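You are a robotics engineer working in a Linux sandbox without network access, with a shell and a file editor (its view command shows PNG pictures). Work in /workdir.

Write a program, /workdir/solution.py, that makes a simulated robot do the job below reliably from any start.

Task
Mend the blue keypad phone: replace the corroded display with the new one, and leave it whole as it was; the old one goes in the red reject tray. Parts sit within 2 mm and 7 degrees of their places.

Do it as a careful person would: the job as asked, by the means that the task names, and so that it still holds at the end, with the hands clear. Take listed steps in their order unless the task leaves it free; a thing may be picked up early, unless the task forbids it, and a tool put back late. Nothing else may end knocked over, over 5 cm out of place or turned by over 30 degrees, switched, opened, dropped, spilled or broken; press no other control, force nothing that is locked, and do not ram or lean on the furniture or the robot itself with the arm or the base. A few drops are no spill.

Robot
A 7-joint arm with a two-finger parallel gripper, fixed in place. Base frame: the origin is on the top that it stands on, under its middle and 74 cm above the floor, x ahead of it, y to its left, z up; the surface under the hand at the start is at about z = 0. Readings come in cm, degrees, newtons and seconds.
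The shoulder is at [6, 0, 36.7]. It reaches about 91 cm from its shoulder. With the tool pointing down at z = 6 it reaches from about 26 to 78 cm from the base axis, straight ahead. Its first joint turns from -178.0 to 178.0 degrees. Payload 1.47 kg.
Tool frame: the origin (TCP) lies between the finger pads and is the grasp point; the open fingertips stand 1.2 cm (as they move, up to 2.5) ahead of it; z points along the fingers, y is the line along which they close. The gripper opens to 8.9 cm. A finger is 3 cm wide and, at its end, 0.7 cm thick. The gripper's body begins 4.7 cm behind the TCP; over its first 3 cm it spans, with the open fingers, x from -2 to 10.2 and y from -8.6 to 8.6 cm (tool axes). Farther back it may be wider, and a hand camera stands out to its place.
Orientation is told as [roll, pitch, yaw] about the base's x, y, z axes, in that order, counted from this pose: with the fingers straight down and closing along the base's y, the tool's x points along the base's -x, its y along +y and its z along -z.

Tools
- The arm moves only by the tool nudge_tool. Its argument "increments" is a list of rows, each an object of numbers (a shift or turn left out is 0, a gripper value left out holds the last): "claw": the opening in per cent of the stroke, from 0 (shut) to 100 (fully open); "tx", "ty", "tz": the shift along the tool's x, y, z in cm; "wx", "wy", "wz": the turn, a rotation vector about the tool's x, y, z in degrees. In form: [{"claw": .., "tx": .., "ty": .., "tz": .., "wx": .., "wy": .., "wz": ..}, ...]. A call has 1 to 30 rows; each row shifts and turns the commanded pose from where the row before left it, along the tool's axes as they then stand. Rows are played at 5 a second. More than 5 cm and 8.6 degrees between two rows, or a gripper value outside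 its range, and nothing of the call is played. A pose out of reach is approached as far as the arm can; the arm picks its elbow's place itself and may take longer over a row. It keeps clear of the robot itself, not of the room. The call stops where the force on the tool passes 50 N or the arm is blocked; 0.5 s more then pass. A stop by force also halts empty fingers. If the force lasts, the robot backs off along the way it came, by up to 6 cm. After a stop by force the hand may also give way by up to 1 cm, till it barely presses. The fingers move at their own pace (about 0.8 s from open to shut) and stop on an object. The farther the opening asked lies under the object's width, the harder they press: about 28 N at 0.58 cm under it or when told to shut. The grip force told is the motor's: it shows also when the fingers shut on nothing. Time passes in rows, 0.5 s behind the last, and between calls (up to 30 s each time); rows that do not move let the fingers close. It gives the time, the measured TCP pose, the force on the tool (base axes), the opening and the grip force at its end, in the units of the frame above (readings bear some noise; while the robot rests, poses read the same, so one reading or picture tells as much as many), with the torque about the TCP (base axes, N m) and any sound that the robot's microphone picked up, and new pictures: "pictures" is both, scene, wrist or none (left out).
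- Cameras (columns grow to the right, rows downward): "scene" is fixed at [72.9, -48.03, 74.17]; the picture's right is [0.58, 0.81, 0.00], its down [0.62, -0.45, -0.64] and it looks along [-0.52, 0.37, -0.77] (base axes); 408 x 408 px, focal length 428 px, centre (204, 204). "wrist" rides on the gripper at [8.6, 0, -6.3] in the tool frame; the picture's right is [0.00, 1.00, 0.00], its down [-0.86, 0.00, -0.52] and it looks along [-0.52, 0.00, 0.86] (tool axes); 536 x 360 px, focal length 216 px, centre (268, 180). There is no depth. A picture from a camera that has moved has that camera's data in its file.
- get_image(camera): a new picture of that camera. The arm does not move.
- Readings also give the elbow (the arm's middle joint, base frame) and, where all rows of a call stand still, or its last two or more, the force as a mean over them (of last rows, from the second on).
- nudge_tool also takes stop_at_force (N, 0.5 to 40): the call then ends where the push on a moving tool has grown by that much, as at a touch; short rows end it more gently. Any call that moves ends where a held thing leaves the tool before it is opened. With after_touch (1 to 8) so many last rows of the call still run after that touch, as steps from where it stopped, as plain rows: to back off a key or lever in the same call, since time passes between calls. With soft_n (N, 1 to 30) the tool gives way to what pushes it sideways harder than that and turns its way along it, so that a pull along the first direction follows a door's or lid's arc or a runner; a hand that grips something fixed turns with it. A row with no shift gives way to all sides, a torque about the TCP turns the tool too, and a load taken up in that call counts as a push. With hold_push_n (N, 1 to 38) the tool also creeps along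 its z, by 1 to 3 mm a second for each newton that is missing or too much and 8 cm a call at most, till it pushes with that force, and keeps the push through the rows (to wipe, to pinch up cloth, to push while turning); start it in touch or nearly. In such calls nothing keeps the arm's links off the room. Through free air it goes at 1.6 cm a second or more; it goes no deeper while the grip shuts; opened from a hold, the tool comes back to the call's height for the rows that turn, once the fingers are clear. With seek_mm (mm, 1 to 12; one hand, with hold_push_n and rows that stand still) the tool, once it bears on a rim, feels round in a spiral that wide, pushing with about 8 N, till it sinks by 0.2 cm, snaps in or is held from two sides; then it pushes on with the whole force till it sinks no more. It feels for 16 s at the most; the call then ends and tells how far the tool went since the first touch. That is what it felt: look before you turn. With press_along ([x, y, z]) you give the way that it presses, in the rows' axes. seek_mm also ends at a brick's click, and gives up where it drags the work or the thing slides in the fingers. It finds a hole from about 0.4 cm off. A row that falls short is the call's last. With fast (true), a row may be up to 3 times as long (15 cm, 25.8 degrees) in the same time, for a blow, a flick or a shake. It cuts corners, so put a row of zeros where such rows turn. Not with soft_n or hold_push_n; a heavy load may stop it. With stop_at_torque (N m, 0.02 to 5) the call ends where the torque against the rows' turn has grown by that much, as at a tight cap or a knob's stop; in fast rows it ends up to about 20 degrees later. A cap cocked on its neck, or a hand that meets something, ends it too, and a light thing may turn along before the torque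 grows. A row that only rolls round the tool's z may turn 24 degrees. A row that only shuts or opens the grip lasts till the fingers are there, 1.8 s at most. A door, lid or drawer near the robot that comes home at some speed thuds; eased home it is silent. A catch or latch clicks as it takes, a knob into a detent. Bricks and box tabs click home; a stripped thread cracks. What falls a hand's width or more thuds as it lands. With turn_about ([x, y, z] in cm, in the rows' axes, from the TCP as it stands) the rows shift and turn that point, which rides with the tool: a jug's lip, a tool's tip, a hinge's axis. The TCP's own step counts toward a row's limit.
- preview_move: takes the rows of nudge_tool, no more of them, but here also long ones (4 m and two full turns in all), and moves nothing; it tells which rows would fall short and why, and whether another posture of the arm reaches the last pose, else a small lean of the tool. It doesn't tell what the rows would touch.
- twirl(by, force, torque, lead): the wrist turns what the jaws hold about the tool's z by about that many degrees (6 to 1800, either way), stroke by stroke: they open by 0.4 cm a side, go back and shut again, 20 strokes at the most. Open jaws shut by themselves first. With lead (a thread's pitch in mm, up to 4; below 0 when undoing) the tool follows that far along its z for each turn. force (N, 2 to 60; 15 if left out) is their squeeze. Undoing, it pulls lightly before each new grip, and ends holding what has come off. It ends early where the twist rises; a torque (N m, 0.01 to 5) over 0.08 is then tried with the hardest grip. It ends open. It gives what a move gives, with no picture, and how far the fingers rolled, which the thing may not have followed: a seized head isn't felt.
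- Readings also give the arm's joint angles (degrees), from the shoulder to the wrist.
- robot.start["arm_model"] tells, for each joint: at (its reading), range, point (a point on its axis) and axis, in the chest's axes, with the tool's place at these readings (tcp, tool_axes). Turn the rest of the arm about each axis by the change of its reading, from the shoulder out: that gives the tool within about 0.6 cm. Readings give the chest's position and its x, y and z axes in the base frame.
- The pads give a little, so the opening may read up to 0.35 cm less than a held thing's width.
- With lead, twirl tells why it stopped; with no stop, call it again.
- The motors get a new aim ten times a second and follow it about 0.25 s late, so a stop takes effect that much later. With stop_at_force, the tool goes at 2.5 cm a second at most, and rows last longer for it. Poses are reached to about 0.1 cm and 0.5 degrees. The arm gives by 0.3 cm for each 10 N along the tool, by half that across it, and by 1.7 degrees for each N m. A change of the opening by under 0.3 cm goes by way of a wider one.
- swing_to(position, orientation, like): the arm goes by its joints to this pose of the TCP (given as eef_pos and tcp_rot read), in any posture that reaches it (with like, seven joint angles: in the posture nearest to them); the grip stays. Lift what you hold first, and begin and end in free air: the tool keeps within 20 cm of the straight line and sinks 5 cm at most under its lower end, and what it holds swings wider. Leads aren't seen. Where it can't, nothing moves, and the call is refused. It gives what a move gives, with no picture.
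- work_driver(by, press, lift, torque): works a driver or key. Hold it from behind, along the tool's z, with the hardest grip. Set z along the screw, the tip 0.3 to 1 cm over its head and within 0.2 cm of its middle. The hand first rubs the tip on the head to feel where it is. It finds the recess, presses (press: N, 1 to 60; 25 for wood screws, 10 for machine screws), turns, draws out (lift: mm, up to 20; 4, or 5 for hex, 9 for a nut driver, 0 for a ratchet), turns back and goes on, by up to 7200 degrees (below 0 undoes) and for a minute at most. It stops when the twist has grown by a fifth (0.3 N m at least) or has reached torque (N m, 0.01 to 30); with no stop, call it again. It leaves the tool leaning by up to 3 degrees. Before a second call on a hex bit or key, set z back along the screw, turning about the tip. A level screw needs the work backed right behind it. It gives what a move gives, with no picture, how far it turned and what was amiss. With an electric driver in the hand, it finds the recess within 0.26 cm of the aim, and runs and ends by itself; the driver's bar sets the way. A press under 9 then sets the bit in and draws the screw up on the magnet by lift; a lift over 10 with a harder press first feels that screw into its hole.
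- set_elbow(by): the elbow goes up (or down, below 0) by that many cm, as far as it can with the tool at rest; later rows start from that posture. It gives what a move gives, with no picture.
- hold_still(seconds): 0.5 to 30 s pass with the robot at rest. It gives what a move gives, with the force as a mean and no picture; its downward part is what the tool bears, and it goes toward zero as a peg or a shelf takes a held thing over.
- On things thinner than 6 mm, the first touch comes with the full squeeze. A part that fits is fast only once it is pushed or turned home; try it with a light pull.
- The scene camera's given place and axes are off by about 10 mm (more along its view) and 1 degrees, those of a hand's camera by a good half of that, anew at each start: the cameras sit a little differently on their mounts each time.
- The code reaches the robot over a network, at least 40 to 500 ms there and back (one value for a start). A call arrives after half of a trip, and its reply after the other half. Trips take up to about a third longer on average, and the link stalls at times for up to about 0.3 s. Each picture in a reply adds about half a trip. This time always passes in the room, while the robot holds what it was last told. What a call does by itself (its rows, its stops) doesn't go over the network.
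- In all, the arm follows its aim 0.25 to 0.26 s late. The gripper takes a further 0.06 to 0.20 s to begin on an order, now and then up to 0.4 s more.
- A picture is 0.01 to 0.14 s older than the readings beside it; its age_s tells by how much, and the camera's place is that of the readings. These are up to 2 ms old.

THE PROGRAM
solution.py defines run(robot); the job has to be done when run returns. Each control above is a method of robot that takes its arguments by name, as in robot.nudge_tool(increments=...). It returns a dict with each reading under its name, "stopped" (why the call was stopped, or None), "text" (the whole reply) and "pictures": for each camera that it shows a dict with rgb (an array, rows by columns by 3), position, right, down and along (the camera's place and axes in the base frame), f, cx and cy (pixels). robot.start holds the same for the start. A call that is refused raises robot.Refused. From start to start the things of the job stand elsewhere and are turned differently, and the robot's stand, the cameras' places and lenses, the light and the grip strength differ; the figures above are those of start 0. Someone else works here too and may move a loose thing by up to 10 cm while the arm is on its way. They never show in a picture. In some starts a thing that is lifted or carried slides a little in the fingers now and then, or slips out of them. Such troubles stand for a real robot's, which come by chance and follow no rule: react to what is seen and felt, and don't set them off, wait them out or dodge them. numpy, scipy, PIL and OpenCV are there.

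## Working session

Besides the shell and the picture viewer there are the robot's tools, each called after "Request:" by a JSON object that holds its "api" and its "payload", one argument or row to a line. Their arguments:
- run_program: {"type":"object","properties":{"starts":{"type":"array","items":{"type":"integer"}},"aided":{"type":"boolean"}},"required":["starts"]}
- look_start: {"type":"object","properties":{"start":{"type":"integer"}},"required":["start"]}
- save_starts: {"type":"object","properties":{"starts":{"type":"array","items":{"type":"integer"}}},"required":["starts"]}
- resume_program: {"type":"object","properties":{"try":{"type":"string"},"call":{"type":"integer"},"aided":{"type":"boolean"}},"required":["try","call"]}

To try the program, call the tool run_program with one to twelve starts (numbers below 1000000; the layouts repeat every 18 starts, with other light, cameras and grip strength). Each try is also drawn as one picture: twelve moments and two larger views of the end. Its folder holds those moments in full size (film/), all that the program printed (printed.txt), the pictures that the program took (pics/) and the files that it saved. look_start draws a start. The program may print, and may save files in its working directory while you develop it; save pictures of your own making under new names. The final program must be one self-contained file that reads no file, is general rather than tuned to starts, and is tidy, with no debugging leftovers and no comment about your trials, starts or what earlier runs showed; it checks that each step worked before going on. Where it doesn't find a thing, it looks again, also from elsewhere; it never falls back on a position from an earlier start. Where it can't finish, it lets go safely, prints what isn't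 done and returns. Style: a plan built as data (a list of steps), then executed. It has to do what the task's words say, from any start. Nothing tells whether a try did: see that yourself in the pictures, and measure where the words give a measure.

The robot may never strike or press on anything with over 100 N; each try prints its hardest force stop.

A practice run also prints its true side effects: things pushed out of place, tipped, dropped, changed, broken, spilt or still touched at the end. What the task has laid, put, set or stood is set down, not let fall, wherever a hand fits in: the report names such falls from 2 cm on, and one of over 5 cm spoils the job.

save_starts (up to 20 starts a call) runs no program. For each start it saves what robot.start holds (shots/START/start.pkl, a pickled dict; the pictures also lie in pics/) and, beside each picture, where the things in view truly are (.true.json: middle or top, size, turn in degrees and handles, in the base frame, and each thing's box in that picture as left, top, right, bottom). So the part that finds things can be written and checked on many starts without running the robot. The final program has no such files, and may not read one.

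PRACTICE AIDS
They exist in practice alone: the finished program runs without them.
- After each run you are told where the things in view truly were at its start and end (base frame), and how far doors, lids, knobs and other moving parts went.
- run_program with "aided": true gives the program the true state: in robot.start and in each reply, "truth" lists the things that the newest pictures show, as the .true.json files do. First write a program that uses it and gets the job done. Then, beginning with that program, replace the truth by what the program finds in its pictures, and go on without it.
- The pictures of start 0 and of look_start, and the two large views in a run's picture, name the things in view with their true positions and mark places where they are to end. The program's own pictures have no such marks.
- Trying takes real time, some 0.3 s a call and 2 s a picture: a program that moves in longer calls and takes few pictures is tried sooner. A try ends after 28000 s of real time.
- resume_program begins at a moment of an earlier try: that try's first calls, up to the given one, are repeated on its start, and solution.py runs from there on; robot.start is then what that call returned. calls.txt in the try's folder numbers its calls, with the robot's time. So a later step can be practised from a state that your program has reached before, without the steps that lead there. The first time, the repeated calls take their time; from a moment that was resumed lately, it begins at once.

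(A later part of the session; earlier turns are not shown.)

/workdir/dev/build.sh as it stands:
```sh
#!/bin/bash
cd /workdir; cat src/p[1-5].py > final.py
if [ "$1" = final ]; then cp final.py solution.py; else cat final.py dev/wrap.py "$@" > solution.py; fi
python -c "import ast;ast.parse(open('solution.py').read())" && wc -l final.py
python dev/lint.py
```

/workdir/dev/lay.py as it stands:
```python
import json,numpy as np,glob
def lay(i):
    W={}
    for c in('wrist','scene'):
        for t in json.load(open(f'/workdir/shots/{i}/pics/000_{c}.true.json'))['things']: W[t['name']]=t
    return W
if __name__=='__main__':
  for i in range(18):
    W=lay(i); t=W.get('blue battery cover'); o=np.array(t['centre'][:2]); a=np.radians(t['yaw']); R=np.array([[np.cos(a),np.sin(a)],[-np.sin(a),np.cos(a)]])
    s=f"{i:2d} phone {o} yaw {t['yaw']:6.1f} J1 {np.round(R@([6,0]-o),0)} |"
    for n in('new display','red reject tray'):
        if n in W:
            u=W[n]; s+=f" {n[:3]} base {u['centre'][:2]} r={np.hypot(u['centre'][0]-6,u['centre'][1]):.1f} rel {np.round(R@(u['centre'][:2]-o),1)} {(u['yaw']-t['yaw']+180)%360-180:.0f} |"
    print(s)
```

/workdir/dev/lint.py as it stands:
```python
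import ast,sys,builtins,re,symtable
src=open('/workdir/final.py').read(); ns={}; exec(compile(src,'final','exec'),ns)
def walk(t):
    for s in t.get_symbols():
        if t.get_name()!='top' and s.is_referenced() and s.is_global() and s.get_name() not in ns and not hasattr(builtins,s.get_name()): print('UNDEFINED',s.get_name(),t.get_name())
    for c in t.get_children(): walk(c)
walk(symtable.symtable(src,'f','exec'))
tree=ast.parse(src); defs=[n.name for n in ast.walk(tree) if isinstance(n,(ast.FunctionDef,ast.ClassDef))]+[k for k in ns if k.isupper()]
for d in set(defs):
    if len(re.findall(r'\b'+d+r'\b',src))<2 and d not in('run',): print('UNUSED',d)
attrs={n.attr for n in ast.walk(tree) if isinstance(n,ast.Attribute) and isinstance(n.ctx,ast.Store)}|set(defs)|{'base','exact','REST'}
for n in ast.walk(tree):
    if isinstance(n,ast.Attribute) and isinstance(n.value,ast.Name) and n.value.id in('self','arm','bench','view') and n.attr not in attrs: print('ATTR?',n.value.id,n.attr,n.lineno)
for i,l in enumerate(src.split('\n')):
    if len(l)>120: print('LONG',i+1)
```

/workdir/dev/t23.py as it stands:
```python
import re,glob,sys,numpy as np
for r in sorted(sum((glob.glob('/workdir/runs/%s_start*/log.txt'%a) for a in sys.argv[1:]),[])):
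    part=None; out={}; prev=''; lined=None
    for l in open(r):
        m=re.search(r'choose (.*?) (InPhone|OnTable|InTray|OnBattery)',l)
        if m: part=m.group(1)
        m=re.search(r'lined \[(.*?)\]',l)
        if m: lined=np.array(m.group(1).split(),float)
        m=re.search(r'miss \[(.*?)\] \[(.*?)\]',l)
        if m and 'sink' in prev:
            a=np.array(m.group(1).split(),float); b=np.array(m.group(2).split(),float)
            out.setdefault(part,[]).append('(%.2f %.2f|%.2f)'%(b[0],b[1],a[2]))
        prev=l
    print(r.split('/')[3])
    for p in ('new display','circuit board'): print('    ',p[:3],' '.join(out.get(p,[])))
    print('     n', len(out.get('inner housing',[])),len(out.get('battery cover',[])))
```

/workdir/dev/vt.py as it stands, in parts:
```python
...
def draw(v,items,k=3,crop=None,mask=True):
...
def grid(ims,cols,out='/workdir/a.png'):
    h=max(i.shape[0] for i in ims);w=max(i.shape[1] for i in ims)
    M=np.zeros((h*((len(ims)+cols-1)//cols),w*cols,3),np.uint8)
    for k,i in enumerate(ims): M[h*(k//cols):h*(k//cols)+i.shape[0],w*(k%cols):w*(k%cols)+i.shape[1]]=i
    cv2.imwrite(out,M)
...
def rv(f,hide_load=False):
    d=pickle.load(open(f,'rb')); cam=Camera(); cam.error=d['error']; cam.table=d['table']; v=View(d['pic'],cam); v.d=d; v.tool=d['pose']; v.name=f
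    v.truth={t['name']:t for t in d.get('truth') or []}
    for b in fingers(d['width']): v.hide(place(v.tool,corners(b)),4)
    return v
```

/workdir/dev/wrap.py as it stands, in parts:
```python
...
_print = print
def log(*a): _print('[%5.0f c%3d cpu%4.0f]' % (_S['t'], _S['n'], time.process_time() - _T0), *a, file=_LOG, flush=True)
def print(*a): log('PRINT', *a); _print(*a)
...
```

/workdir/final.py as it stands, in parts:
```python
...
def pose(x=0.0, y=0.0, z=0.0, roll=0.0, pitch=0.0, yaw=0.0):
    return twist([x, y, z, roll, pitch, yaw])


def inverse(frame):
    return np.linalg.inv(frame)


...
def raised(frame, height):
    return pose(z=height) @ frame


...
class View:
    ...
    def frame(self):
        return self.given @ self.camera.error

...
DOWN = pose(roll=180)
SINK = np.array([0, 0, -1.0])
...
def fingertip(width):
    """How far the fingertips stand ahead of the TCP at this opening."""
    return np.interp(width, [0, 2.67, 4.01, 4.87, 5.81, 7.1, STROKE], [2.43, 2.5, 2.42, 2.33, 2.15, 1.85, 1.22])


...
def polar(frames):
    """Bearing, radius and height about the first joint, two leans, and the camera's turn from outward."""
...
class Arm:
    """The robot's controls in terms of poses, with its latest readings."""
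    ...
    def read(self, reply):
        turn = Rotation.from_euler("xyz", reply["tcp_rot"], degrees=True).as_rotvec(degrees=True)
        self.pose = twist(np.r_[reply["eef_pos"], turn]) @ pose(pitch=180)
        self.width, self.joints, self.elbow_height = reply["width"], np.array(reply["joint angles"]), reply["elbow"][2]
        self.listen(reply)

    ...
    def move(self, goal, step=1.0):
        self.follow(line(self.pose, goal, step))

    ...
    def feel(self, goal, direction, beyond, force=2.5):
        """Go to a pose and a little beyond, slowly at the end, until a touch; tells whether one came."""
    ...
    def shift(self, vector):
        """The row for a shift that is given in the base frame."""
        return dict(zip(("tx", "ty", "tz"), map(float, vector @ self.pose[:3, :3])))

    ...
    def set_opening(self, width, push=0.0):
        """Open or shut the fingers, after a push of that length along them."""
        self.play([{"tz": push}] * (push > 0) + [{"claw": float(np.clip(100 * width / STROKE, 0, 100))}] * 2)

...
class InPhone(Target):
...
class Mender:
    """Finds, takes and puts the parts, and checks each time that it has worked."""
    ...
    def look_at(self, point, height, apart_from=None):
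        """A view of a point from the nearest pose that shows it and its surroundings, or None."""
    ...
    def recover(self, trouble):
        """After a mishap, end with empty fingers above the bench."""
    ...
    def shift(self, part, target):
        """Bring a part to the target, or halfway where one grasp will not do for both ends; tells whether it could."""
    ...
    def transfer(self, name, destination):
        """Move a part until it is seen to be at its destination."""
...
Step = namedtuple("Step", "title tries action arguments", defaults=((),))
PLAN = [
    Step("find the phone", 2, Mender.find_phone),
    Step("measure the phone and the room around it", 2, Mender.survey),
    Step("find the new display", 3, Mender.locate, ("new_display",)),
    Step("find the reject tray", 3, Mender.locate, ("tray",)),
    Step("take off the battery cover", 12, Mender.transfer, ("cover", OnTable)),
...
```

```bash
cd /workdir && cat src/p4.py; sed -n 90,185p src/p1.py
```

```text
# ---------------------------------------------------------------- the things and how to hold them

# A grip closes on "width" with the fingertips "tip" above the part's underside, at (x, y) in its frame.
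# It closes across the part, or "endwise".  The hand may "lean" about the line of closing, or stand "skew" so that
# the part turns as the fingers close.  With "feel" the fingertips first touch down on what is below.
Grip = namedtuple("Grip", "width tip x y endwise lean skew feel cost", defaults=(0.0, 0.0, False, 0, 0, False, 0.0))
# A grasp adds the tool's pose in the part's frame, the part's pose in the tool's once held, and the opening.
Grasp = namedtuple("Grasp", "grip frame held opening")


def long_grips(width, tips):
    return [Grip(width, tip, x, cost=abs(x) + rank) for rank, tip in enumerate(tips)
            for x in (0, -1.2, 1.2, -2.5, 2.5, -4, 4)]


BOARD_GRIPS = (long_grips(4.5, (-0.35, -0.15))
               + [Grip(2.6, tip, -1.0, -0.6, feel=True, cost=cost) for tip, cost in ((0.12, 2.5), (0.22, 4))]
               + [Grip(4.5, 0.05, lean=lean, feel=True, cost=5) for lean in (-20, 20)])
DISPLAY_GRIPS = [Grip(width, tip, x, 0, endwise, lean, skew, False,
                      endwise + abs(x) + 2 * rank + abs(skew) / 4 + (1 + abs(lean) / 15 if lean else 0))
                 for width, endwise in ((3.8, False), (4.4, True))
                 for lean in (0, *range(-50, -5, 5), *range(10, 55, 5))
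                 for rank, tip in enumerate((-0.45, 0.08) if lean else (0.15, 0.3))
                 for x in (0, -0.8, 0.8, -1.5, 1.5) for skew in (0, -8, 8)]


def grasps(grips):
    """Grasps for each grip, from either end and with a wide or narrow opening, sorted by width and opening."""
    groups = {}
    for grip, side, play in itertools.product(grips, (0, 180), (1.0, 0.5)):
        anchor = 1.5 * np.clip(grip.lean / 45, -1, 1)
        height = grip.tip + (1.5 - abs(anchor)) * np.sin(np.radians(abs(grip.lean)))
        spot = pose(yaw=90 * grip.endwise) @ pose(grip.x, grip.y, height, yaw=side)
        hand = pose(pitch=grip.lean) @ DOWN @ pose(x=-anchor, z=-fingertip(grip.width))
        grasp = Grasp(grip._replace(cost=grip.cost + 2 * (1 - play)), spot @ pose(yaw=grip.skew) @ hand,
                      inverse(spot @ hand), grip.width + play + abs(grip.skew) / 30)
        groups.setdefault((grip.width, grasp.opening), []).append(grasp)
    return groups


def fits_phone(grip):
    """Whether a part held this way can be put into the phone."""
    return not (grip.endwise or grip.lean or grip.skew or grip.feel) and abs(grip.x) < 0.3 * grip.width


class Seat:
    """A part's place in the phone, and how the hand camera saw it there from the tool pose that took it out.

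    The part may latch there, or lie inside a rib of that height, on which the fingertips come to rest.
    """

    def __init__(self, frame, latches=False, rib=-np.inf):
        self.frame, self.latches, self.rib = frame, latches, rib
        self.seen = self.tool = None


class Thing:
    """Something on the bench: its look, its latest pose, the heights at which it may lie flat, and its seat."""

    def __init__(self, name, shape, margin=0.05, grips=(), seat=None, levels=()):
        self.name, self.shape, self.margin = name, shape, margin
        self.grasps, self.seat = grasps(grips), seat
        self.levels = np.array([0, *levels, *([seat.frame[2, 3]] if seat else [])])
        self.frame = None
        self.sure = self.seated = False
        self.failed_tools, self.dead_ends = [], []

    def resting(self, frame):
        """The level pose that a measured one stands for, if the thing lies flat on something known; else None."""
        height = self.levels[np.argmin(np.abs(self.levels - frame[2, 3]))]
        return levelled(frame, height) if abs(height - frame[2, 3]) < 0.25 and tilt(frame) < 12 else None

    def lies_flat(self):
        return self.resting(self.frame) is not None

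    def may_slide(self):
        return self.frame[2, 3] == 0 or not self.lies_flat()

    def solids(self):
        return self.frame @ self.shape.frame, self.shape.solids

    def corners(self):
        frame, extents = self.solids()
        return place(frame, np.concatenate([corners(extent) for extent in extents]))


Load = namedtuple("Load", "part grasp held")
TRAY_FLOOR, STAND_TOP, BATTERY_TOP = 0.4, 1.27, 2.0
WALL = (-200, 200), (31, 60), (0, 100)  # in the frame of the phone's fixture, which is screwed to the bench
BACK = pose(z=-3.5)
CELL = 0.5
CRUISE = 2.9


class Bench:
    """Where everything is, and where there is room."""

    def __init__(self):
        window = Seat(pose(-3, 0, 2.0), rib=0.15)
        self.phone = Thing("phone", PHONE)
        self.cover = Thing("battery cover", COVER, 0.05, long_grips(5.6, (0.1, 0.4)), Seat(pose(z=3.3), True))
        self.housing = Thing("inner housing", HOUSING, 0.05, long_grips(5.4, (0.4, 0.8)), Seat(pose(z=1.9), True))
        self.board = Thing("circuit board", BOARD, 0.05, BOARD_GRIPS, Seat(pose(z=2.5)), [BATTERY_TOP])
        self.old_display = Thing("corroded display", OLD_DISPLAY, 0.05, DISPLAY_GRIPS, window, [TRAY_FLOOR])
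        self.new_display = Thing("new display", NEW_DISPLAY, 0.05, DISPLAY_GRIPS, window, [STAND_TOP])
        self.stand = Thing("display stand", STAND, 0.1)
        self.tray = Thing("reject tray", TRAY, 0.3)
        self.leaflet = Thing("leaflet", LEAFLET, 1.0)
        self.things = list(vars(self).values())
        marks = np.arange(-REACH, REACH, CELL)
        self.cells = np.dstack([*np.meshgrid(marks, marks), np.zeros((len(marks),) * 2)])
        self.table = np.zeros(self.cells.shape[:2], bool)

    def others(self, thing):
        return [other for other in self.things if other is not thing and other.frame is not None]

    def obstacles(self, skip=None, floor=0.0, margin=0.0):
        groups = [boxes(np.eye(4), PEDESTAL, max(margin, 0.3)),
                  boxes(np.eye(4), [((-200, 200), (-200, 200), (-10, floor))])]
        groups += [] if self.phone.frame is None else [boxes(self.phone.frame, [WALL])]
        groups += [boxes(*thing.solids(), max(margin, thing.margin)) for thing in self.others(skip)]
        return Boxes(*map(np.concatenate, zip(*groups)))

    def has_room(self, tools, part, *widths):
        """For each tool pose, whether the hand can be there with its fingers at these openings."""
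        hand = HAND + [extent for width in widths for extent in fingers(width)]
        return in_reach(tools) & ~collides(tools, hand, self.obstacles(part))

    def passable(self, tools, width, load):
        """For each tool pose, whether hand and load pass well clear of everything, and above all loose things."""
        obstacles = self.obstacles(load and load.part, CRUISE, 0.35)
        blocked = collides(tools, HAND + fingers(width), obstacles)
        if load:
            blocked |= collides(tools @ load.held, load.part.shape.solids, obstacles)
        return in_reach(tools) & ~blocked

    def free_grasps(self, part, frame):
        """The grasps for which the hand has room on its way in to a part in this pose, each with its cost."""
        for (width, opening), group in part.grasps.items():
            tools = frame @ np.array([grasp.frame for grasp in group])
            free = np.flatnonzero(self.has_room(tools, part, width, opening))
            for back in (3.5, 2.2, 1.0):
                free = free[self.has_room(tools[free] @ pose(z=-back), part, opening)] if len(free) else free
            if len(free):
                bulk = HAND + [extent for extent in fingers(opening) if extent[2][1] < 0]
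                tight = sum(1.0 * collides(tools[free], bulk, self.obstacles(part), gap) for gap in (0.3, 0.6, 1.0))
                costs = tight + np.abs(polar(tools[free])[:, 5]) / 60
                for failed in part.failed_tools:
                    costs += 2 * ((tools[free, :3, :3] * failed[:3, :3]).sum(axis=(1, 2)) > 2.8)
                yield from ((group[index].grip.cost + cost, group[index]) for index, cost in zip(free, costs))

    def ways(self, start, goal, width, load=None):
        """Free ways from start to goal, low ones first.  A hand that starts in a tight spot may work out of it."""
        first, last = polar(start), polar(goal)

        def is_free(stations):
            free = self.passable(from_polar(stations), width, load)
            return free | ((effort(first, stations) < 3) & (np.cumsum(free) == 0) & tight_start & free.any())

        tight_start, tight_goal = ~self.passable(np.array([start, goal]), width, load)
        for rise in () if tight_goal else (1.0, 4.0, 12.0) if load else (12.0,):
            plain = (route for route in plain_routes(first, last, rise)
                     if is_free(np.concatenate([steps(*ends) for ends in zip(route, route[1:])])).all())
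            yield from map(legs, itertools.islice(plain, 0, 7, 3))
            route = winding_route(first, last, rise, is_free)
            if route:
                yield legs(route)

    def over(self, tool, load, way_in=SINK):
        """The nearest pose back along the way in at which the load can be carried, or None."""
        tools = twist(np.outer(np.arange(1.0, 5, 0.1), [*-way_in, 0, 0, 0])) @ tool
        free = np.flatnonzero(self.passable(tools, load.grasp.grip.width, load))
        return tools[free[1]] if len(free) > 1 else None

    def chart(self, view):
        """Note where a view shows bare table top."""
        pixels = view.project(self.cells.reshape(-1, 3)).reshape(*self.table.shape, 2)
        steep = np.linalg.norm(self.cells - view.frame[:3, 3], axis=2) < 2.5 * view.frame[2, 3]
        self.table |= steep & (sample(view.evidence("table", 1.0), pixels) > 0.3)

    def gaps(self, part, points, taken=()):
        """How far each of these rows of points is from the table's edge and from things other than the part."""
        free = cv2.morphologyEx(self.table.astype(np.uint8), cv2.MORPH_CLOSE, np.ones((3, 3)))
        for outline in [thing.corners() for thing in self.others(part)] + list(taken):
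            cv2.fillConvexPoly(free, cv2.convexHull(np.round((outline[:, :2] + REACH) / CELL).astype(np.int32)), 0)
        return sample(CELL * cv2.distanceTransform(free, cv2.DIST_L2, 5), (points[..., :2] + REACH) / CELL + 0.5)

    def room(self, part, frames, taken=()):
        """The least gap around the part if it lay in each of these poses."""
        return self.gaps(part, place(frames, part.shape.edges[::2]), taken).min(axis=1)

    def parking(self, part, taken=()):
        """Free places on the table for a part, the best first: near, roomy and in line with the phone."""
        if part is self.housing:  # the board travels over the gap between them, and must not wedge in it
            taken = [*taken, place(self.phone.frame, corners((PLATE.x, np.add(PLATE.y, (-2, 2)), PLATE.z)))]
        marks = np.arange(-42, 42, 1.5)
        spots = np.array(list(itertools.product(marks, marks, [0], [0], [0], (0, -35, 35, -70, 70, 90, 180))))
        frames = self.phone.frame @ twist(spots)
        room = self.room(part, frames, taken)
        detour = np.linalg.norm(frames[:, :2, 3] - part.frame[:2, 3], axis=1) + np.hypot(*spots[:, :2].T)
        bearing, radius = polar(frames @ DOWN).T[:2]
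        swing, wanted = np.abs(bearing - polar(self.phone.frame @ DOWN)[0]), 1.7 + np.ptp(part.shape.edges[:, 0]) / 7
        cost = (detour / 2 + 5 * np.maximum(0, wanted - room) + np.abs(spots[:, 5]) / 5
                + np.maximum(0, 26 - radius) + np.maximum(0, swing - 35) / 3)
        for dead_end in part.dead_ends:
            cost += 15 * (np.linalg.norm(frames[:, :2, 3] - dead_end[:2, 3], axis=1) < 8)
        usable = np.flatnonzero((room > 1.5) & (radius > 22))
        return frames[usable[np.argsort(cost[usable])][:1500]]

    def slides(self, part):
        """Ways for a part to slide, best first, each as its frame turned to face that way and the shifts."""
        core, slides = part.shape.solids[:1] + [(0.7, -0.7), (0.7, -0.7), (0, 0)], []
        sides = (90, 180, 270) if part is self.board else (0, 90, 180, 270)  # the board's speaker lies loose in it
        for side, length in itertools.product(sides, (3.5, 6)):
            facing = part.frame @ pose(yaw=side)
            shifts = twist(np.outer(np.linspace(0, length, 10), [*levelled(facing)[:3, 0], 0, 0, 0]))
            end = shifts[-1] @ part.frame
            stays_up = self.gaps(part, end[None, None, :3, 3]).min() > 1 or distance(end, self.phone.frame) < 11
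            if stays_up and not collides(raised(shifts[3:] @ part.frame, 0.6), core, self.obstacles(part)).any():
                openness = np.minimum(self.gaps(part, place(end[None], part.shape.edges)), 3).mean()
                grippable = any(self.free_grasps(part, levelled(end))) or any(self.free_grasps(part, end))
                slides.append((openness + 3 * grippable + min(polar(end)[1], 26) / 3, facing, shifts))
        return [slide[1:] for slide in sorted(slides, key=lambda slide: -slide[0])]

    def shoves(self, part):
        """Strokes of the shut fingers, as tool poses, that have room and make a part slide."""
        for facing, shifts in self.slides(part):
            rear, flank, _ = np.abs(place(inverse(facing) @ part.frame, part.shape.edges)).max(axis=0)
            for aside, depth, (turn, gap) in itertools.product((0, -0.4, 0.4, -0.8, 0.8), (0.6, 0.1),
                                                               ((90, 1.4), (-90, 1.4), (0, 2), (180, 2))):
                spot = facing @ pose(-rear, aside * flank)
                start = levelled(spot, max(spot[2, 3] - depth, 0.15) + fingertip(0)) @ pose(-gap, yaw=turn) @ DOWN
                if self.has_room(start[None], None, 0)[0] and self.has_room(shifts @ start, part, 0).all():
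                    yield shifts @ start


# ---------------------------------------------------------------- where parts are to go

class Target:
    """A place for a part: the poses that will do, and a test whether the part is there."""
    base = None
    exact = False

    def __init__(self, bench, part):
        self.bench, self.part = bench, part

    def approaches(self, goals, load):
        """Goals at which the hand has room, no two alike, each with the tool pose to carry the load to."""
        bench, grasp = self.bench, load.grasp
        tools = raised(goals @ inverse(grasp.held), 0.1 if self.exact else 0.6)
        goals = goals[bench.has_room(tools, self.part, grasp.grip.width, grasp.opening)
                      & bench.has_room(tools @ BACK, self.part, grasp.opening)
                      & (self.exact | (np.abs(polar(tools)[:, 5]) < 120))]
        while len(goals):
            goal = goals[0]
            over = bench.over(goal @ inverse(load.held), load)
            if over is not None:
                yield goal, over
            apart = np.linalg.norm(goals[:, :3, 3] - goal[:3, 3], axis=1)
            goals = goals[(apart > 0.9) | (goals[:, :3, 0] @ goal[:3, 0] < 0.9)]


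class OnTable(Target):
    def goals(self):
        """Places with a straight way back to the phone first.  The cover leaves the nearest one to the housing."""
        bench, taken = self.bench, []
        if self.part is bench.cover and bench.housing.seated:
            taken = [place(spot, HOUSING.edges) for spot in bench.parking(bench.housing)[:1]]
        goals = bench.parking(self.part, taken)
        if self.part.seat.tool is None or not len(goals):
            return goals
        return goals[np.argsort(~self.lead_home(goals), kind="stable")]

    def lead_home(self, goals):
        """For each goal, whether the part can be held there as it is in its seat, and be brought straight over that."""
        bench, part, seat = self.bench, self.part, self.part.seat
        load, width = Load(part, None, inverse(seat.tool) @ seat.seen), np.ptp(part.shape.edges[:, 1]) + 1
        tools = goals @ inverse(load.held)
        there, home = polar(raised(tools, seat.seen[2, 3] + 1.5)), polar(raised(seat.tool, 1.5))
        easy = bench.has_room(tools, part, width) & (np.abs(there[:, 5]) < max(60, abs(home[5]) + 10))
        for share in np.linspace(0, 0.9, 10):
            if easy.any():
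                easy[easy] = bench.passable(from_polar(there[easy] * (1 - share) + home * share), width, load)
        return easy

    def reached(self):
        frame = self.part.frame
        return frame[2, 3] < 0.25 and tilt(frame) < 3 and self.bench.room(self.part, frame[None])[0] > 1.0


class Aside(OnTable):
    """A short way off from where the part lies now."""

    def __init__(self, bench, part):
        super().__init__(bench, part)
        self.origin = part.frame[:3, 3]

    def goals(self):
        goals = super().goals()
        apart = np.linalg.norm(goals[:, :3, 3] - self.origin, axis=1)
        return goals[(apart > 1) & (apart < 10)]


class OnBattery(Target):
    """The thin board rests on the battery, where the fingers can get below its edges again."""
    REST = pose(1.8, 0, BATTERY_TOP)

    def __init__(self, bench, part):
        super().__init__(bench, part)
        self.base = bench.housing

    def goals(self):
        return np.array([self.base.frame @ self.REST @ pose(yaw=yaw) for yaw in (0, 180)])

    def reached(self):
        x, y, z = offset(self.base.frame @ self.REST, self.part.frame)[:3]
        return abs(x) < 1.5 and abs(y) < 1.0 and abs(z) < 0.3 and tilt(self.part.frame) < 3


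class InTray(Target):
    def __init__(self, bench, part):
        super().__init__(bench, part)
        self.base = bench.tray

    def inside(self, frames, margin):
        outline = place(inverse(self.base.frame) @ frames, self.part.shape.edges)
        return (np.abs(outline) < [5.7 - margin, 4.2 - margin, 1.6]).all(axis=(-2, -1))

    def goals(self):
        """Poses near the tray's middle first.  Tipped onto one end, the part can go where the hand must lean."""
        spots = np.array(list(itertools.product(np.arange(-3, 3.1, 0.75), np.arange(-1.5, 1.6, 0.75), [0],
                                                [0], [0], range(0, 360, 30))))
        tips = np.array([0, -10, 10, -20, 20, -30, 30])
        rests = np.array([pose(z=TRAY_FLOOR + 2.2 * np.sin(np.radians(abs(tip))), pitch=tip) for tip in tips])
        level = self.base.frame @ twist(spots)
        turn = np.degrees(np.arccos(np.clip(level[:, :3, 0] @ self.part.frame[:3, 0], -1, 1)))
        cost = (np.hypot(*spots[:, :2].T) + turn / 60)[:, None] + np.abs(tips) / 8
        usable = self.inside(level, 0.7)
        return (level[usable, None] @ rests).reshape(-1, 4, 4)[np.argsort(cost[usable].ravel())]

    def reached(self):
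        return self.inside(self.part.frame, -0.3) and self.part.frame[2, 3] > TRAY_FLOOR / 2


class InPhone(Target):
    exact = True

    def goals(self):
        return (self.bench.phone.frame @ self.part.seat.frame)[None]

    def miss(self, frame):
        """By how much a pose is off the seat: sideways and upward at the worst point, and upward on average."""
        edges = self.part.shape.edges
        shift = place(inverse(self.part.seat.seen) @ frame, edges) - edges
        return np.linalg.norm(shift[:, :2], axis=1).max(), shift[:, 2].max(), shift[:, 2].mean()

    def reached(self):
        return self.part.seated
    return low + (np.arange(count) + 0.5) * (high - low) / count


def rim(block, step):
    """Points along the outline of a block, each with its outward direction."""
    (x0, x1), (y0, y1), corner = block.x, block.y, block.corner
    if 2 * corner >= x1 - x0 - 1e-6:
        angles = np.radians(np.arange(0, 360, 45))
        return [((x0 + x1) / 2 + corner * c, (y0 + y1) / 2 + corner * s, c, s)
                for c, s in zip(np.cos(angles), np.sin(angles))]
    cut = max(corner, 0.15)
    along = spaced(x0 + cut, x1 - cut, step) if x1 - x0 > 2 * cut else []
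    across = spaced(y0 + cut, y1 - cut, 0.7 * step) if y1 - y0 > 2 * cut else []
    return ([(x, y, 0, side) for x in along for y, side in ((y0, -1), (y1, 1))]
            + [(x, y, side, 0) for y in across for x, side in ((x0, -1), (x1, 1))])


class Shape:
    """A thing made of blocks: coloured spots and edges to see it by, and solids to keep clear of."""

    def __init__(self, blocks, clue, step, solids=None, frame=np.eye(4)):
        self.clue, self.frame = clue, frame
        self.solids = np.array([block[1:4] for block in solids or blocks if block.z[1] > block.z[0]])
        spots, colours, edges = [], [], []
        for index, block in enumerate(blocks):
            grain = step / 2 if block.colour == clue and np.ptp(block.x) < 2 * step else step
            for x, y in itertools.product(spaced(*block.x, grain), spaced(*block.y, grain)):
                covered = any(b.x[0] - 0.1 < x < b.x[1] + 0.1 and b.y[0] - 0.1 < y < b.y[1] + 0.1
                              for b in blocks[index + 1:])
                if block.colour and not covered:
                    spots.append((x, y, block.z[1]))
                    colours.append(block.colour)
            for x, y, out_x, out_y in rim(block, 0.7 * step) if block.outline else []:
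                wall, sharp = block.z[1] - block.z[0], block.outline == "sharp"
                edges.append((x, y, block.z[1], out_x, out_y, -wall, sharp, index))
                if wall:
                    edges.append((x, y, block.z[0], out_x, out_y, wall, sharp, index))
        edges = np.array(edges)
        self.spots, self.colours = place(frame, np.array(spots)), np.array(colours)
        self.edges = place(frame, edges[:, :3])
        self.outward = np.c_[edges[:, 3:5], np.zeros(len(edges))] @ frame[:3, :3].T
        self.along = np.cross(frame[:3, 2], self.outward)
        self.wall = edges[:, 5]
        self.sharp = edges[:, 6] > 0
        self.block = edges[:, 7]


def span(first, second):
    return min(first, second), max(first, second)


def slots(height):
    return [Block(None, (x - 0.07, x + 0.07), (-0.65, 0.65), (height, height), "faint")
            for x in (-4.7, -4.3, -3.9, -3.5, -3.1)]


CORNERS = list(itertools.product((-1, 1), repeat=2))
PLATE = Block("dark", (-9, 9), (-5, 5), (0, 0.7), corner=0.6)
SCREWS = [Block(None, span(7.82 * a, 8.4 * a), span(3.82 * b, 4.4 * b), (0.83, 0.83), corner=0.29)
          for a, b in CORNERS]
GUIDES = [Block("amber", span(x0 * a, x1 * a), span(y0 * b, y1 * b), (1.76, 1.76))
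          for x0, x1, y0, y1 in ((6.21, 6.66, 1.12, 2.75), (4.53, 6.16, 2.78, 3.25)) for a, b in CORNERS]
FASCIA = Block(None, (-6.1, 6.1), (-2.7, 2.7), (0.8, 2.0), None)
KEYPAD = Block(None, (0.3, 4.9), (-2.1, 2.1), (2.0, 2.5), None)
PINS = [Block(None, (x - 0.15, x + 0.15), (y - 0.15, y + 0.15), (2.0, 2.8), None)
        for x, y in ((-0.3, 1.7), (5.3, -1.3))]
LID = Block("blue", (-6.1, 6.1), (-2.7, 2.7), (0.07, 0.7), corner=0.8)
TAB = Block("orange", (1.39, 2.14), (-1.03, 1.03), (0.47, 0.47))

PHONE = Shape([PLATE] + SCREWS + [LID._replace(z=(3.37, 4.0))], "blue", 1.0,
              [PLATE, FASCIA, KEYPAD] + PINS + [guide._replace(z=(0.8, 1.8)) for guide in GUIDES])
COVER = Shape([LID, Block("light", (0.7, 3.2), (-0.15, 0.15), (0.8, 0.8), "faint")] + slots(0.8), "blue", 0.8)
HOUSING = Shape([Block("grey", (-6.1, 6.1), (-2.7, 2.7), (-0.1, 1.34), corner=0.8),
                 Block(None, (-0.9, -0.06), (-1.9, 1.9), (1.4, 1.9), None),
                 Block("purple", (-0.06, 4.5), (-1.9, 1.9), (1.4, 1.87))] + slots(1.4), "purple", 0.8)
BOARD = Shape([Block("red", (-5.5, 5.7), (-2.25, 2.25), (0, 0.04)),
               Block("light", (-2.2, 0.2), (-1.9, 0.7), (0.32, 0.32)),
               Block("light", (1.1, 3.7), (0.06, 1.75), (0.26, 0.26)),
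               Block(None, (-4.7, -2.9), (-0.9, 0.9), (0.1, 0.6), None),
               Block("dark", (-4.2, -3.4), (-0.4, 0.4), (0.6, 0.6), None)], "red", 0.7)
OLD_DISPLAY = Shape([Block("stained", (-2.2, 2.2), (-1.9, 1.9), (-0.03, 0.41)), TAB], "orange", 0.5)
NEW_DISPLAY = Shape([Block("light", (-2.2, 2.2), (-1.9, 1.9), (-0.03, 0.41)), TAB], "orange", 0.5)
LOOK_ALIKE = {OLD_DISPLAY: NEW_DISPLAY, NEW_DISPLAY: OLD_DISPLAY}
STAND = Shape([Block("light", (-3.5, 3.5), (-3.0, 3.0), (0, 0.5)),
               Block("light", (-1.6, 1.6), (-1.2, 1.2), (0.5, 1.1))], "light", 1.0)
TRAY = Shape([Block("red", (-6, 6), (-4.5, 4.5), (0, 2.0), corner=1.0)], "red", 1.0,
             [Block(None, (-6, 6), (-4.5, 4.5), (0, 0.4))]
             + [Block(None, span(5.6 * a, 6 * a), (-4.5, 4.5), (0, 2.0)) for a in (-1, 1)]
             + [Block(None, (-6, 6), span(4.1 * a, 4.5 * a), (0, 2.0)) for a in (-1, 1)])
LEAFLET = Shape([Block("table", (-21, 21), (-3, 0), (0, 0), None),
                 Block("paper", (-21, 21), (0.1, 9.7), (0, 0), "faint"),
                 Block("dark", (-14.5, -5.3), (3.3, 6.7), (0, 0), None),
                 Block("blue", (-13.5, -6.7), (5.5, 7.7), (0, 0), None),
                 Block("dark", (4.0, 16.3), (1.4, 8.2), (0, 0)),
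                 Block("blue", (5.9, 14.3), (2.9, 6.7), (0, 0))], "blue", 1.2,
                [Block(None, (-21, 21), (0, 30.5), (-8, 0))], pose(roll=61))
```

```bash
cd /workdir && cat > dev/under.py <<'E'

def run(robot):
    arm = Arm(robot)
    def show(tag):
        r = robot.get_image(camera='wrist')
        cv2.imwrite(tag + '.png', np.ascontiguousarray(r['pictures']['wrist']['rgb'][..., ::-1]).astype(np.uint8))
        _print(tag, [(t['name'][:14], t['centre'], t['foot_top_z'], t['tilt'], t['yaw']) for t in r['truth']])
    H = pose(35.0, -10.0, 1.95)
    side = min((0, 180), key=lambda s: abs(polar(H @ pose(yaw=s) @ DOWN)[5]))
    tool = H @ pose(z=0.4 + fingertip(5.4), yaw=side) @ DOWN
    arm.move(raised(tool, 4)); arm.set_opening(6.4); arm.feel(tool, SINK, 0); arm.set_opening(4.8)
    arm.move(raised(arm.pose, 4), 0.3)
    there = pose(y=-12) @ tool
    arm.move(raised(there, 4)); arm.feel(raised(there, -1.95), SINK, 0.5); arm.set_opening(6.4); arm.move(raised(there, 4))
    show('parked')
    for i, (dx, dz) in enumerate(((0, 3), (-4, 2), (-7, 2))):
        arm.move(raised(pose(x=dx) @ tool, dz)); show('b%d' % i)
    arm.move(raised(tool, 3) @ pose(yaw=0))
E
dev/build.sh dev/under.py
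```

```text
1695 final.py
```

Request:
{"api": "resume_program", "payload": {
  "try": "061_start162",
  "call": 325,
  "aided": true
}}

```text
start 162: the program crashed; ended at 434 s after 3 calls; force stops 0; side effects: none; picture: runs/062_start162/film.png
truly, at the start (base frame, cm): new display middle [54.2, -9.5, 1.6], turned 17.0 degrees; phone fascia middle [35.0, -10.0, 2.2], turned 0.0 degrees; grey inner housing middle [35.0, -10.0, 2.7], turned 0.0 degrees; blue battery cover middle [35.0, -10.0, 3.7], turned 0.0 degrees; tray top [16.5, -15.5, 0.4], turned -7.0 degrees; red reject tray middle [16.5, -15.5, 1.0], turned -7.0 degrees
truly, at the end (base frame, cm): red circuit board middle [36.9, -9.9, 4.1], turned 1.0 degrees; round speaker middle [33.0, -9.9, 4.3], turned 1.0 degrees; grey inner housing middle [35.0, -10.0, 2.7], turned 1.0 degrees; blue battery cover middle [51.4, -20.4, 0.4], turned 0.0 degrees; corroded display middle [16.3, -15.6, 0.7], turned -7.0 degrees; tray top [16.5, -15.5, 0.4], turned -7.0 degrees; small parts board middle [54.2, -9.5, 0.7], turned 17.0 degrees; red reject tray middle [16.5, -15.5, 1.0], turned -7.0 degrees; leaflet middle [36.0, 11.2, 13.3], turned 0.0 degrees
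truly, parts that move: door lever turns from 0 (shut) to 40 (open) degrees: -0 at the start, -0 to -0 on the way, -0 at the end
Traceback (most recent call last):
  File "solution.py", line 1786, in run
    arm.move(raised(tool, 4)); arm.set_opening(6.4); arm.feel(tool, SINK, 0); arm.set_opening(4.8)
                                                     ~~~~~~~~^^^^^^^^^^^^^^^
  File "solution.py", line 1746, in g
    if after: after(r, *a, **k)
              ~~~~~^^^^^^^^^^^^
  File "solution.py", line 1763, in <lambda>
    _wrap(Arm, 'feel', lambda r, a, g, d, b, f=2.5: log('    feel', r, 'F', f, 'miss', (inverse(_S['m'].bench.phone.frame)[:3, :3] @ (a.pose[:3, 3] - g[:3, 3])), _S['m'].load and PF(a.pose @ _S['m'].load.held)))
                                                                                                ^^^^^^^^^^^^^
AttributeError: 'NoneType' object has no attribute 'bench'
```

View /workdir/runs/062_start162/film.png

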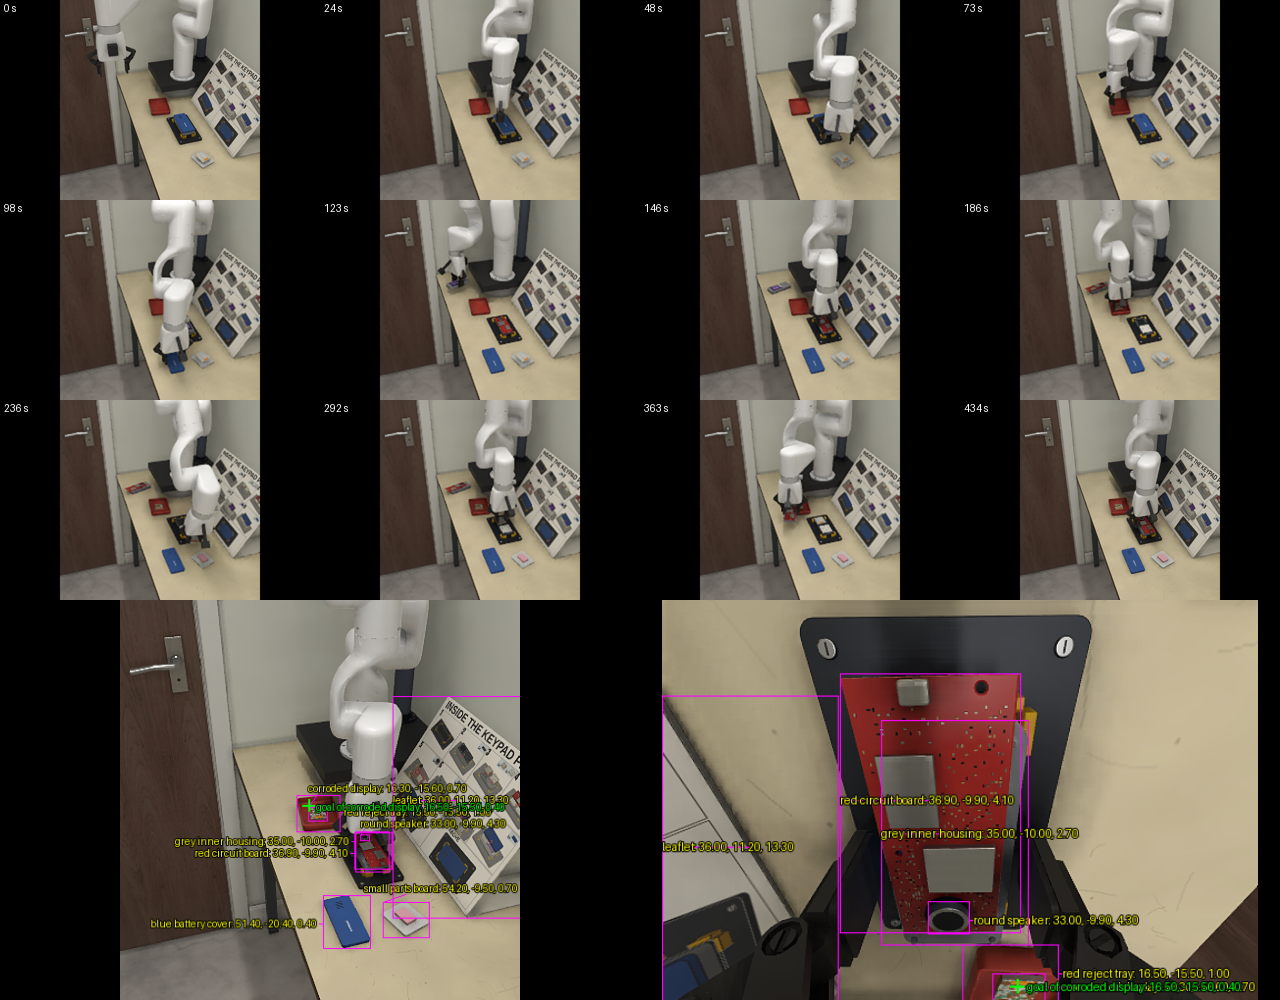

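```bash
cd /workdir && ls runs/062_start162 runs/062_start162/film; head -5 runs/062_start162/calls.txt; tail -5 runs/062_start162/calls.txt; python dev/t23.py 061 | tail -40
```

```text
runs/062_start162:
calls.txt
film
film.png
log.txt
printed.txt
solution.py

runs/062_start162/film:
00_0s.png
01_24s.png
02_48s.png
03_73s.png
04_98s.png
05_123s.png
06_146s.png
07_186s.png
08_236s.png
09_292s.png
10_363s.png
11_434s.png
1 6.0 s nudge_tool
2 8.1 s nudge_tool
3 10.1 s nudge_tool
4 12.0 s nudge_tool
5 13.9 s nudge_tool
324 426.8 s nudge_tool
325 428.4 s nudge_tool
326 429.2 s nudge_tool
327 430.1 s nudge_tool
328 433.5 s nudge_tool
061_start161
     new (-0.04 -0.06|0.12) (0.03 0.01|0.00)
     cir (0.05 -0.07|-0.03)
     n 1 1
061_start162
     new (0.06 0.01|0.08) (0.05 0.01|0.07) (0.13 -0.05|0.15) (-0.02 -0.00|0.05)
     cir (0.01 -0.02|0.16) (0.03 -0.01|-0.00)
     n 16 0
061_start163
     new (-0.05 0.01|0.04)
     cir (-0.07 -0.01|0.03)
     n 1 1
061_start164
     new (-0.01 -0.00|0.10)
     cir (0.02 0.03|-0.00)
     n 1 1
061_start165
     new (-0.04 -0.01|0.04)
     cir (0.06 0.02|-0.02)
     n 1 1
061_start166
     new (-0.05 -0.01|0.10) (-0.09 0.02|0.15) (0.05 0.05|0.17) (-0.07 0.02|0.10) (0.05 0.07|0.18) (-0.04 -0.03|0.02)
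     cir (-0.04 0.10|0.27) (-0.00 0.01|0.00)
     n 1 1
061_start167
     new (-0.06 0.01|0.02)
     cir (-0.00 0.02|0.18) (-0.05 -0.01|0.16) (0.07 0.04|0.13) (-0.14 0.08|0.22) (0.10 0.05|0.06)
     n 1 1
061_start168
     new (0.01 -0.00|0.05)
     cir (0.01 -0.02|0.04)
     n 1 1
061_start169
     new (-0.01 -0.02|0.10) (-0.04 -0.02|0.09) (0.10 -0.02|-0.00)
     cir (-0.03 -0.08|0.23) (0.08 0.06|0.23) (0.07 0.03|0.21) (0.03 -0.04|0.19) (-0.00 0.07|0.17) (0.06 -0.08|0.14) (0.06 0.01|0.15) (0.21 0.08|0.24) (-0.11 0.02|0.20) (0.01 0.04|0.11) (-0.03 -0.08|0.20) (0.08 -0.03|-0.04)
     n 1 1
061_start170
     new (0.04 -0.00|-0.08)
     cir (0.01 0.01|-0.01)
     n 1 1
```

```bash
cd /workdir/dev && cat > /tmp/v.py <<'E'
exec(open('/workdir/dev/vt.py').read())
R='/workdir/runs/061_start162/'
ims=[]
for n in ('103','110','192','194'):
    v=rv(R+n+'.pkl'); print(n,[(k[:12],t['centre'],t['foot_top_z'],t['tilt'],t['yaw']) for k,t in v.truth.items() if any(s in k for s in('display','keypad','fascia','mat'))], list(v.truth))
for n,c in (('088',(190,190,340,320)),('226',(190,190,340,320)),('084',(190,150,340,280)),('228',(190,150,340,280)),('110',(170,110,360,290)),('192',(170,110,360,290)),('103',(170,60,360,240)),('194',(170,60,360,240))):
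    v=rv(R+n+'.pkl'); ims.append(cv2.resize(draw(v,[],k=4,crop=c,mask=False),(500,460)))
grid(ims,4)
E
python /tmp/v.py
```

```text
103 [('keypad', [37.6, -10.0, 2.2], [2.0, 2.5], 0, 0.0), ('new display', [54.2, -9.5, 1.6], [1.3, 1.8], 0, 17.0), ('phone fascia', [35.0, -10.0, 2.2], [1.6, 2.8], 0, 0.0), ('corroded dis', [32.0, -10.0, 2.2], [2.0, 2.5], 0, 0.0)] ['keypad', 'new display', 'phone fascia', 'grey inner housing', 'blue battery cover', 'corroded display', 'tray', 'red reject tray', 'leaflet', 'small parts board']
110 [('keypad', [37.6, -10.0, 2.2], [2.0, 2.5], 0, 0.0), ('new display', [54.2, -9.5, 1.6], [1.3, 1.8], 0, 17.0), ('phone fascia', [35.0, -10.0, 2.2], [1.6, 2.8], 0, 0.0), ('corroded dis', [32.0, -10.0, 2.2], [2.0, 2.5], 0, 0.0)] ['keypad', 'new display', 'phone fascia', 'grey inner housing', 'blue battery cover', 'corroded display', 'tray', 'red reject tray', 'leaflet', 'small parts board']
192 [('keypad', [37.6, -10.0, 2.2], [2.0, 2.5], 0, 0.0), ('new display', [32.0, -10.0, 2.2], [2.0, 2.5], 0, 0.0), ('phone fascia', [35.0, -10.0, 2.2], [1.6, 2.8], 0, 0.0), ('corroded dis', [16.3, -15.7, 0.7], [0.4, 0.9], 0, -7.0)] ['keypad', 'new display', 'phone fascia', 'grey inner housing', 'blue battery cover', 'corroded display', 'tray', 'red reject tray', 'leaflet', 'small parts board']
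194 [('keypad', [37.6, -10.0, 2.2], [2.0, 2.5], 0, 0.0), ('new display', [32.0, -10.0, 2.2], [2.0, 2.5], 0, 0.0), ('phone fascia', [35.0, -10.0, 2.2], [1.6, 2.8], 0, 0.0), ('corroded dis', [16.3, -15.7, 0.7], [0.4, 0.9], 0, -7.0)] ['keypad', 'new display', 'phone fascia', 'grey inner housing', 'blue battery cover', 'corroded display', 'tray', 'red reject tray', 'leaflet', 'small parts board']
```

View /workdir/a.png

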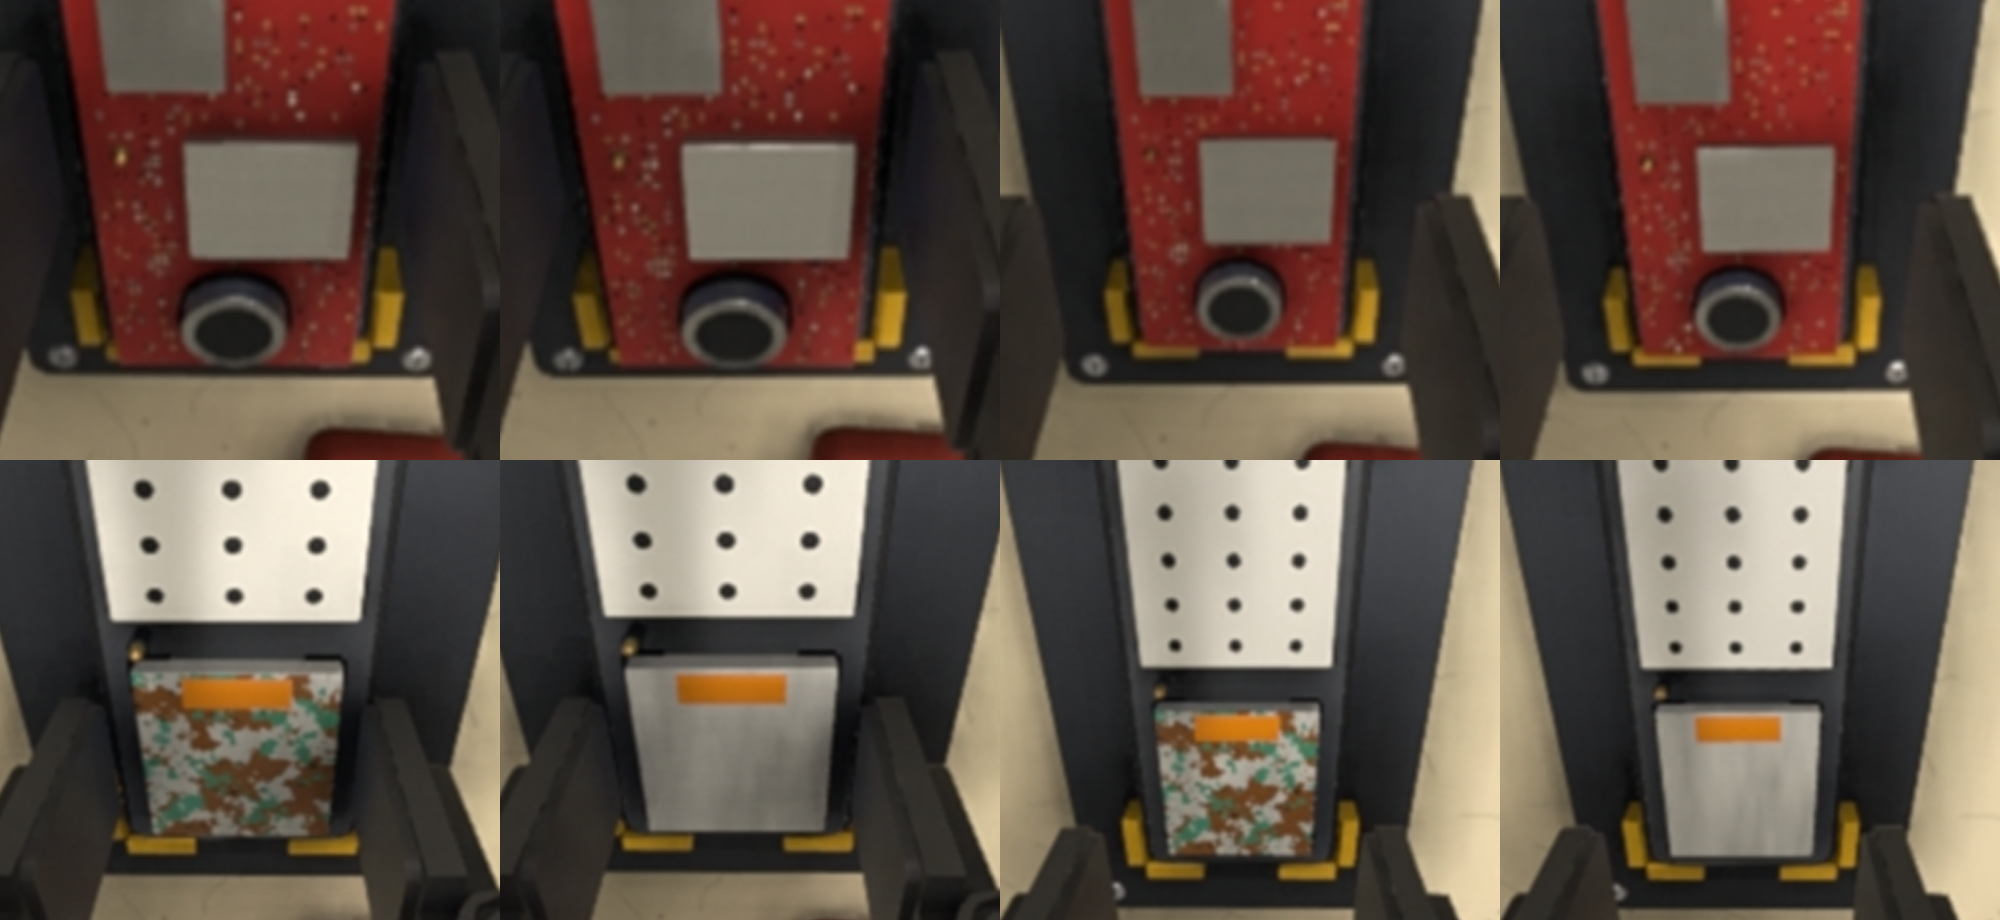

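```bash
cd /workdir && cat dev/drop2.py | head -40; cat > dev/askew.py <<'E'

# practice: offer the housing askew, then look under it
_take = Mender.take
_A = dict(on=False, offers=0)
def take(m, part, grasp, way):
    if not _A['on']: return _take(m, part, grasp, way)
    _A['on'] = False
    seed = int(abs(m.first_pose[0, 3]) * 1000 + abs(m.scene_view.frame[0, 3]) * 1000)
    a = (2.2, -2.2, 3, -3)[seed % 4]
    log('ASKEW', a)
    g = grasp._replace(frame=grasp.frame @ pose(z=1.0) @ pose(pitch=a) @ pose(z=-1.2))
    _take(m, part, g, way)
    _A['offers'] = 4
Mender.take = take
_close = Mender.close_up
def close_up(m, part, expected):
    if _A['offers'] and m.load:
        _A['offers'] -= 1
        part.seated = True
        try: return _close(m, part, expected)
        finally: part.seated = False
    return _close(m, part, expected)
Mender.close_up = close_up
def arm_it(m): _A['on'] = True
def peek(m):
    m.bench.housing.seated = False
    m.transfer('housing', OnTable)
    m.look_at(m.bench.board.frame[:3, 3], 7)
    for n in ('red circuit board', 'round speaker'):
        t = _S['W'][n]; _print('UNDER', n, (inverse(m.bench.phone.frame) @ [*t['centre'], 1])[:3], t['foot_top_z'], t['tilt'])
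def once(m):
    try: m.shift(m.bench.housing, InPhone(m.bench, m.bench.housing)); _print('LATCHED')
    except Trouble as t: m.recover(t); _print('FAILED', t)
PLAN[6:] = [Step('arm', 1, arm_it), Step('fit', 1, once), Step('peek', 6, peek)] * 2
E
dev/build.sh dev/askew.py
```

```text
# practice only: let the board go between housing and phone, then see whether the recovery copes
def _drop(m, name, dest, shares):
    part = getattr(m.bench, name)
    for share in shares:
        a = offset(m.bench.phone.frame, part.frame)
        if abs(a[5]) > 90: a[5] -= 180 * np.sign(a[5]); flip = 180
        else: flip = 0
        spot = m.bench.phone.frame @ pose(a[0] * (1 - share), a[1] * (1 - share), 2.6, yaw=a[5] * (1 - share) + flip)
        class Here(Target):
            def goals(s): return spot[None]
        def grab():
            if not (part.sure or part.seated): m.find(part)
            m.unwind()
            grasp, way, stop = m.choose(part, Here(m.bench, part)) or (None,) * 3
            if grasp is None: return log('NO GRASP FOR DROP')
            m.take(part, grasp, way)
            over = m.bench.over(spot @ inverse(m.load.held), m.load)
            if over is None or not m.travel(over): return m.put(m.resting_place(part))
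            m.release(); part.frame, part.sure = levelled(part.frame), False; m.back_off()
            print('DROPPED', name, round(share, 2), PF(spot))
        try:
            m.perform(Step('x', 4, lambda m: grab()))
            m.perform(Step("y", 12, Mender.transfer, (name, dest)))
            print('RECOVERED')
        except Trouble as t:
            print('FAILED', t); raise
def _mk(name, dest, n):
    return Step('drops ' + name, 1, lambda m: _drop(m, name, dest, np.random.default_rng(int(abs(m.first_pose[0, 3]) * 100) + len(name)).uniform(0.2, 0.7, n)))
PLAN[7:] = [_mk("board", OnBattery, 3)]
1695 final.py
```

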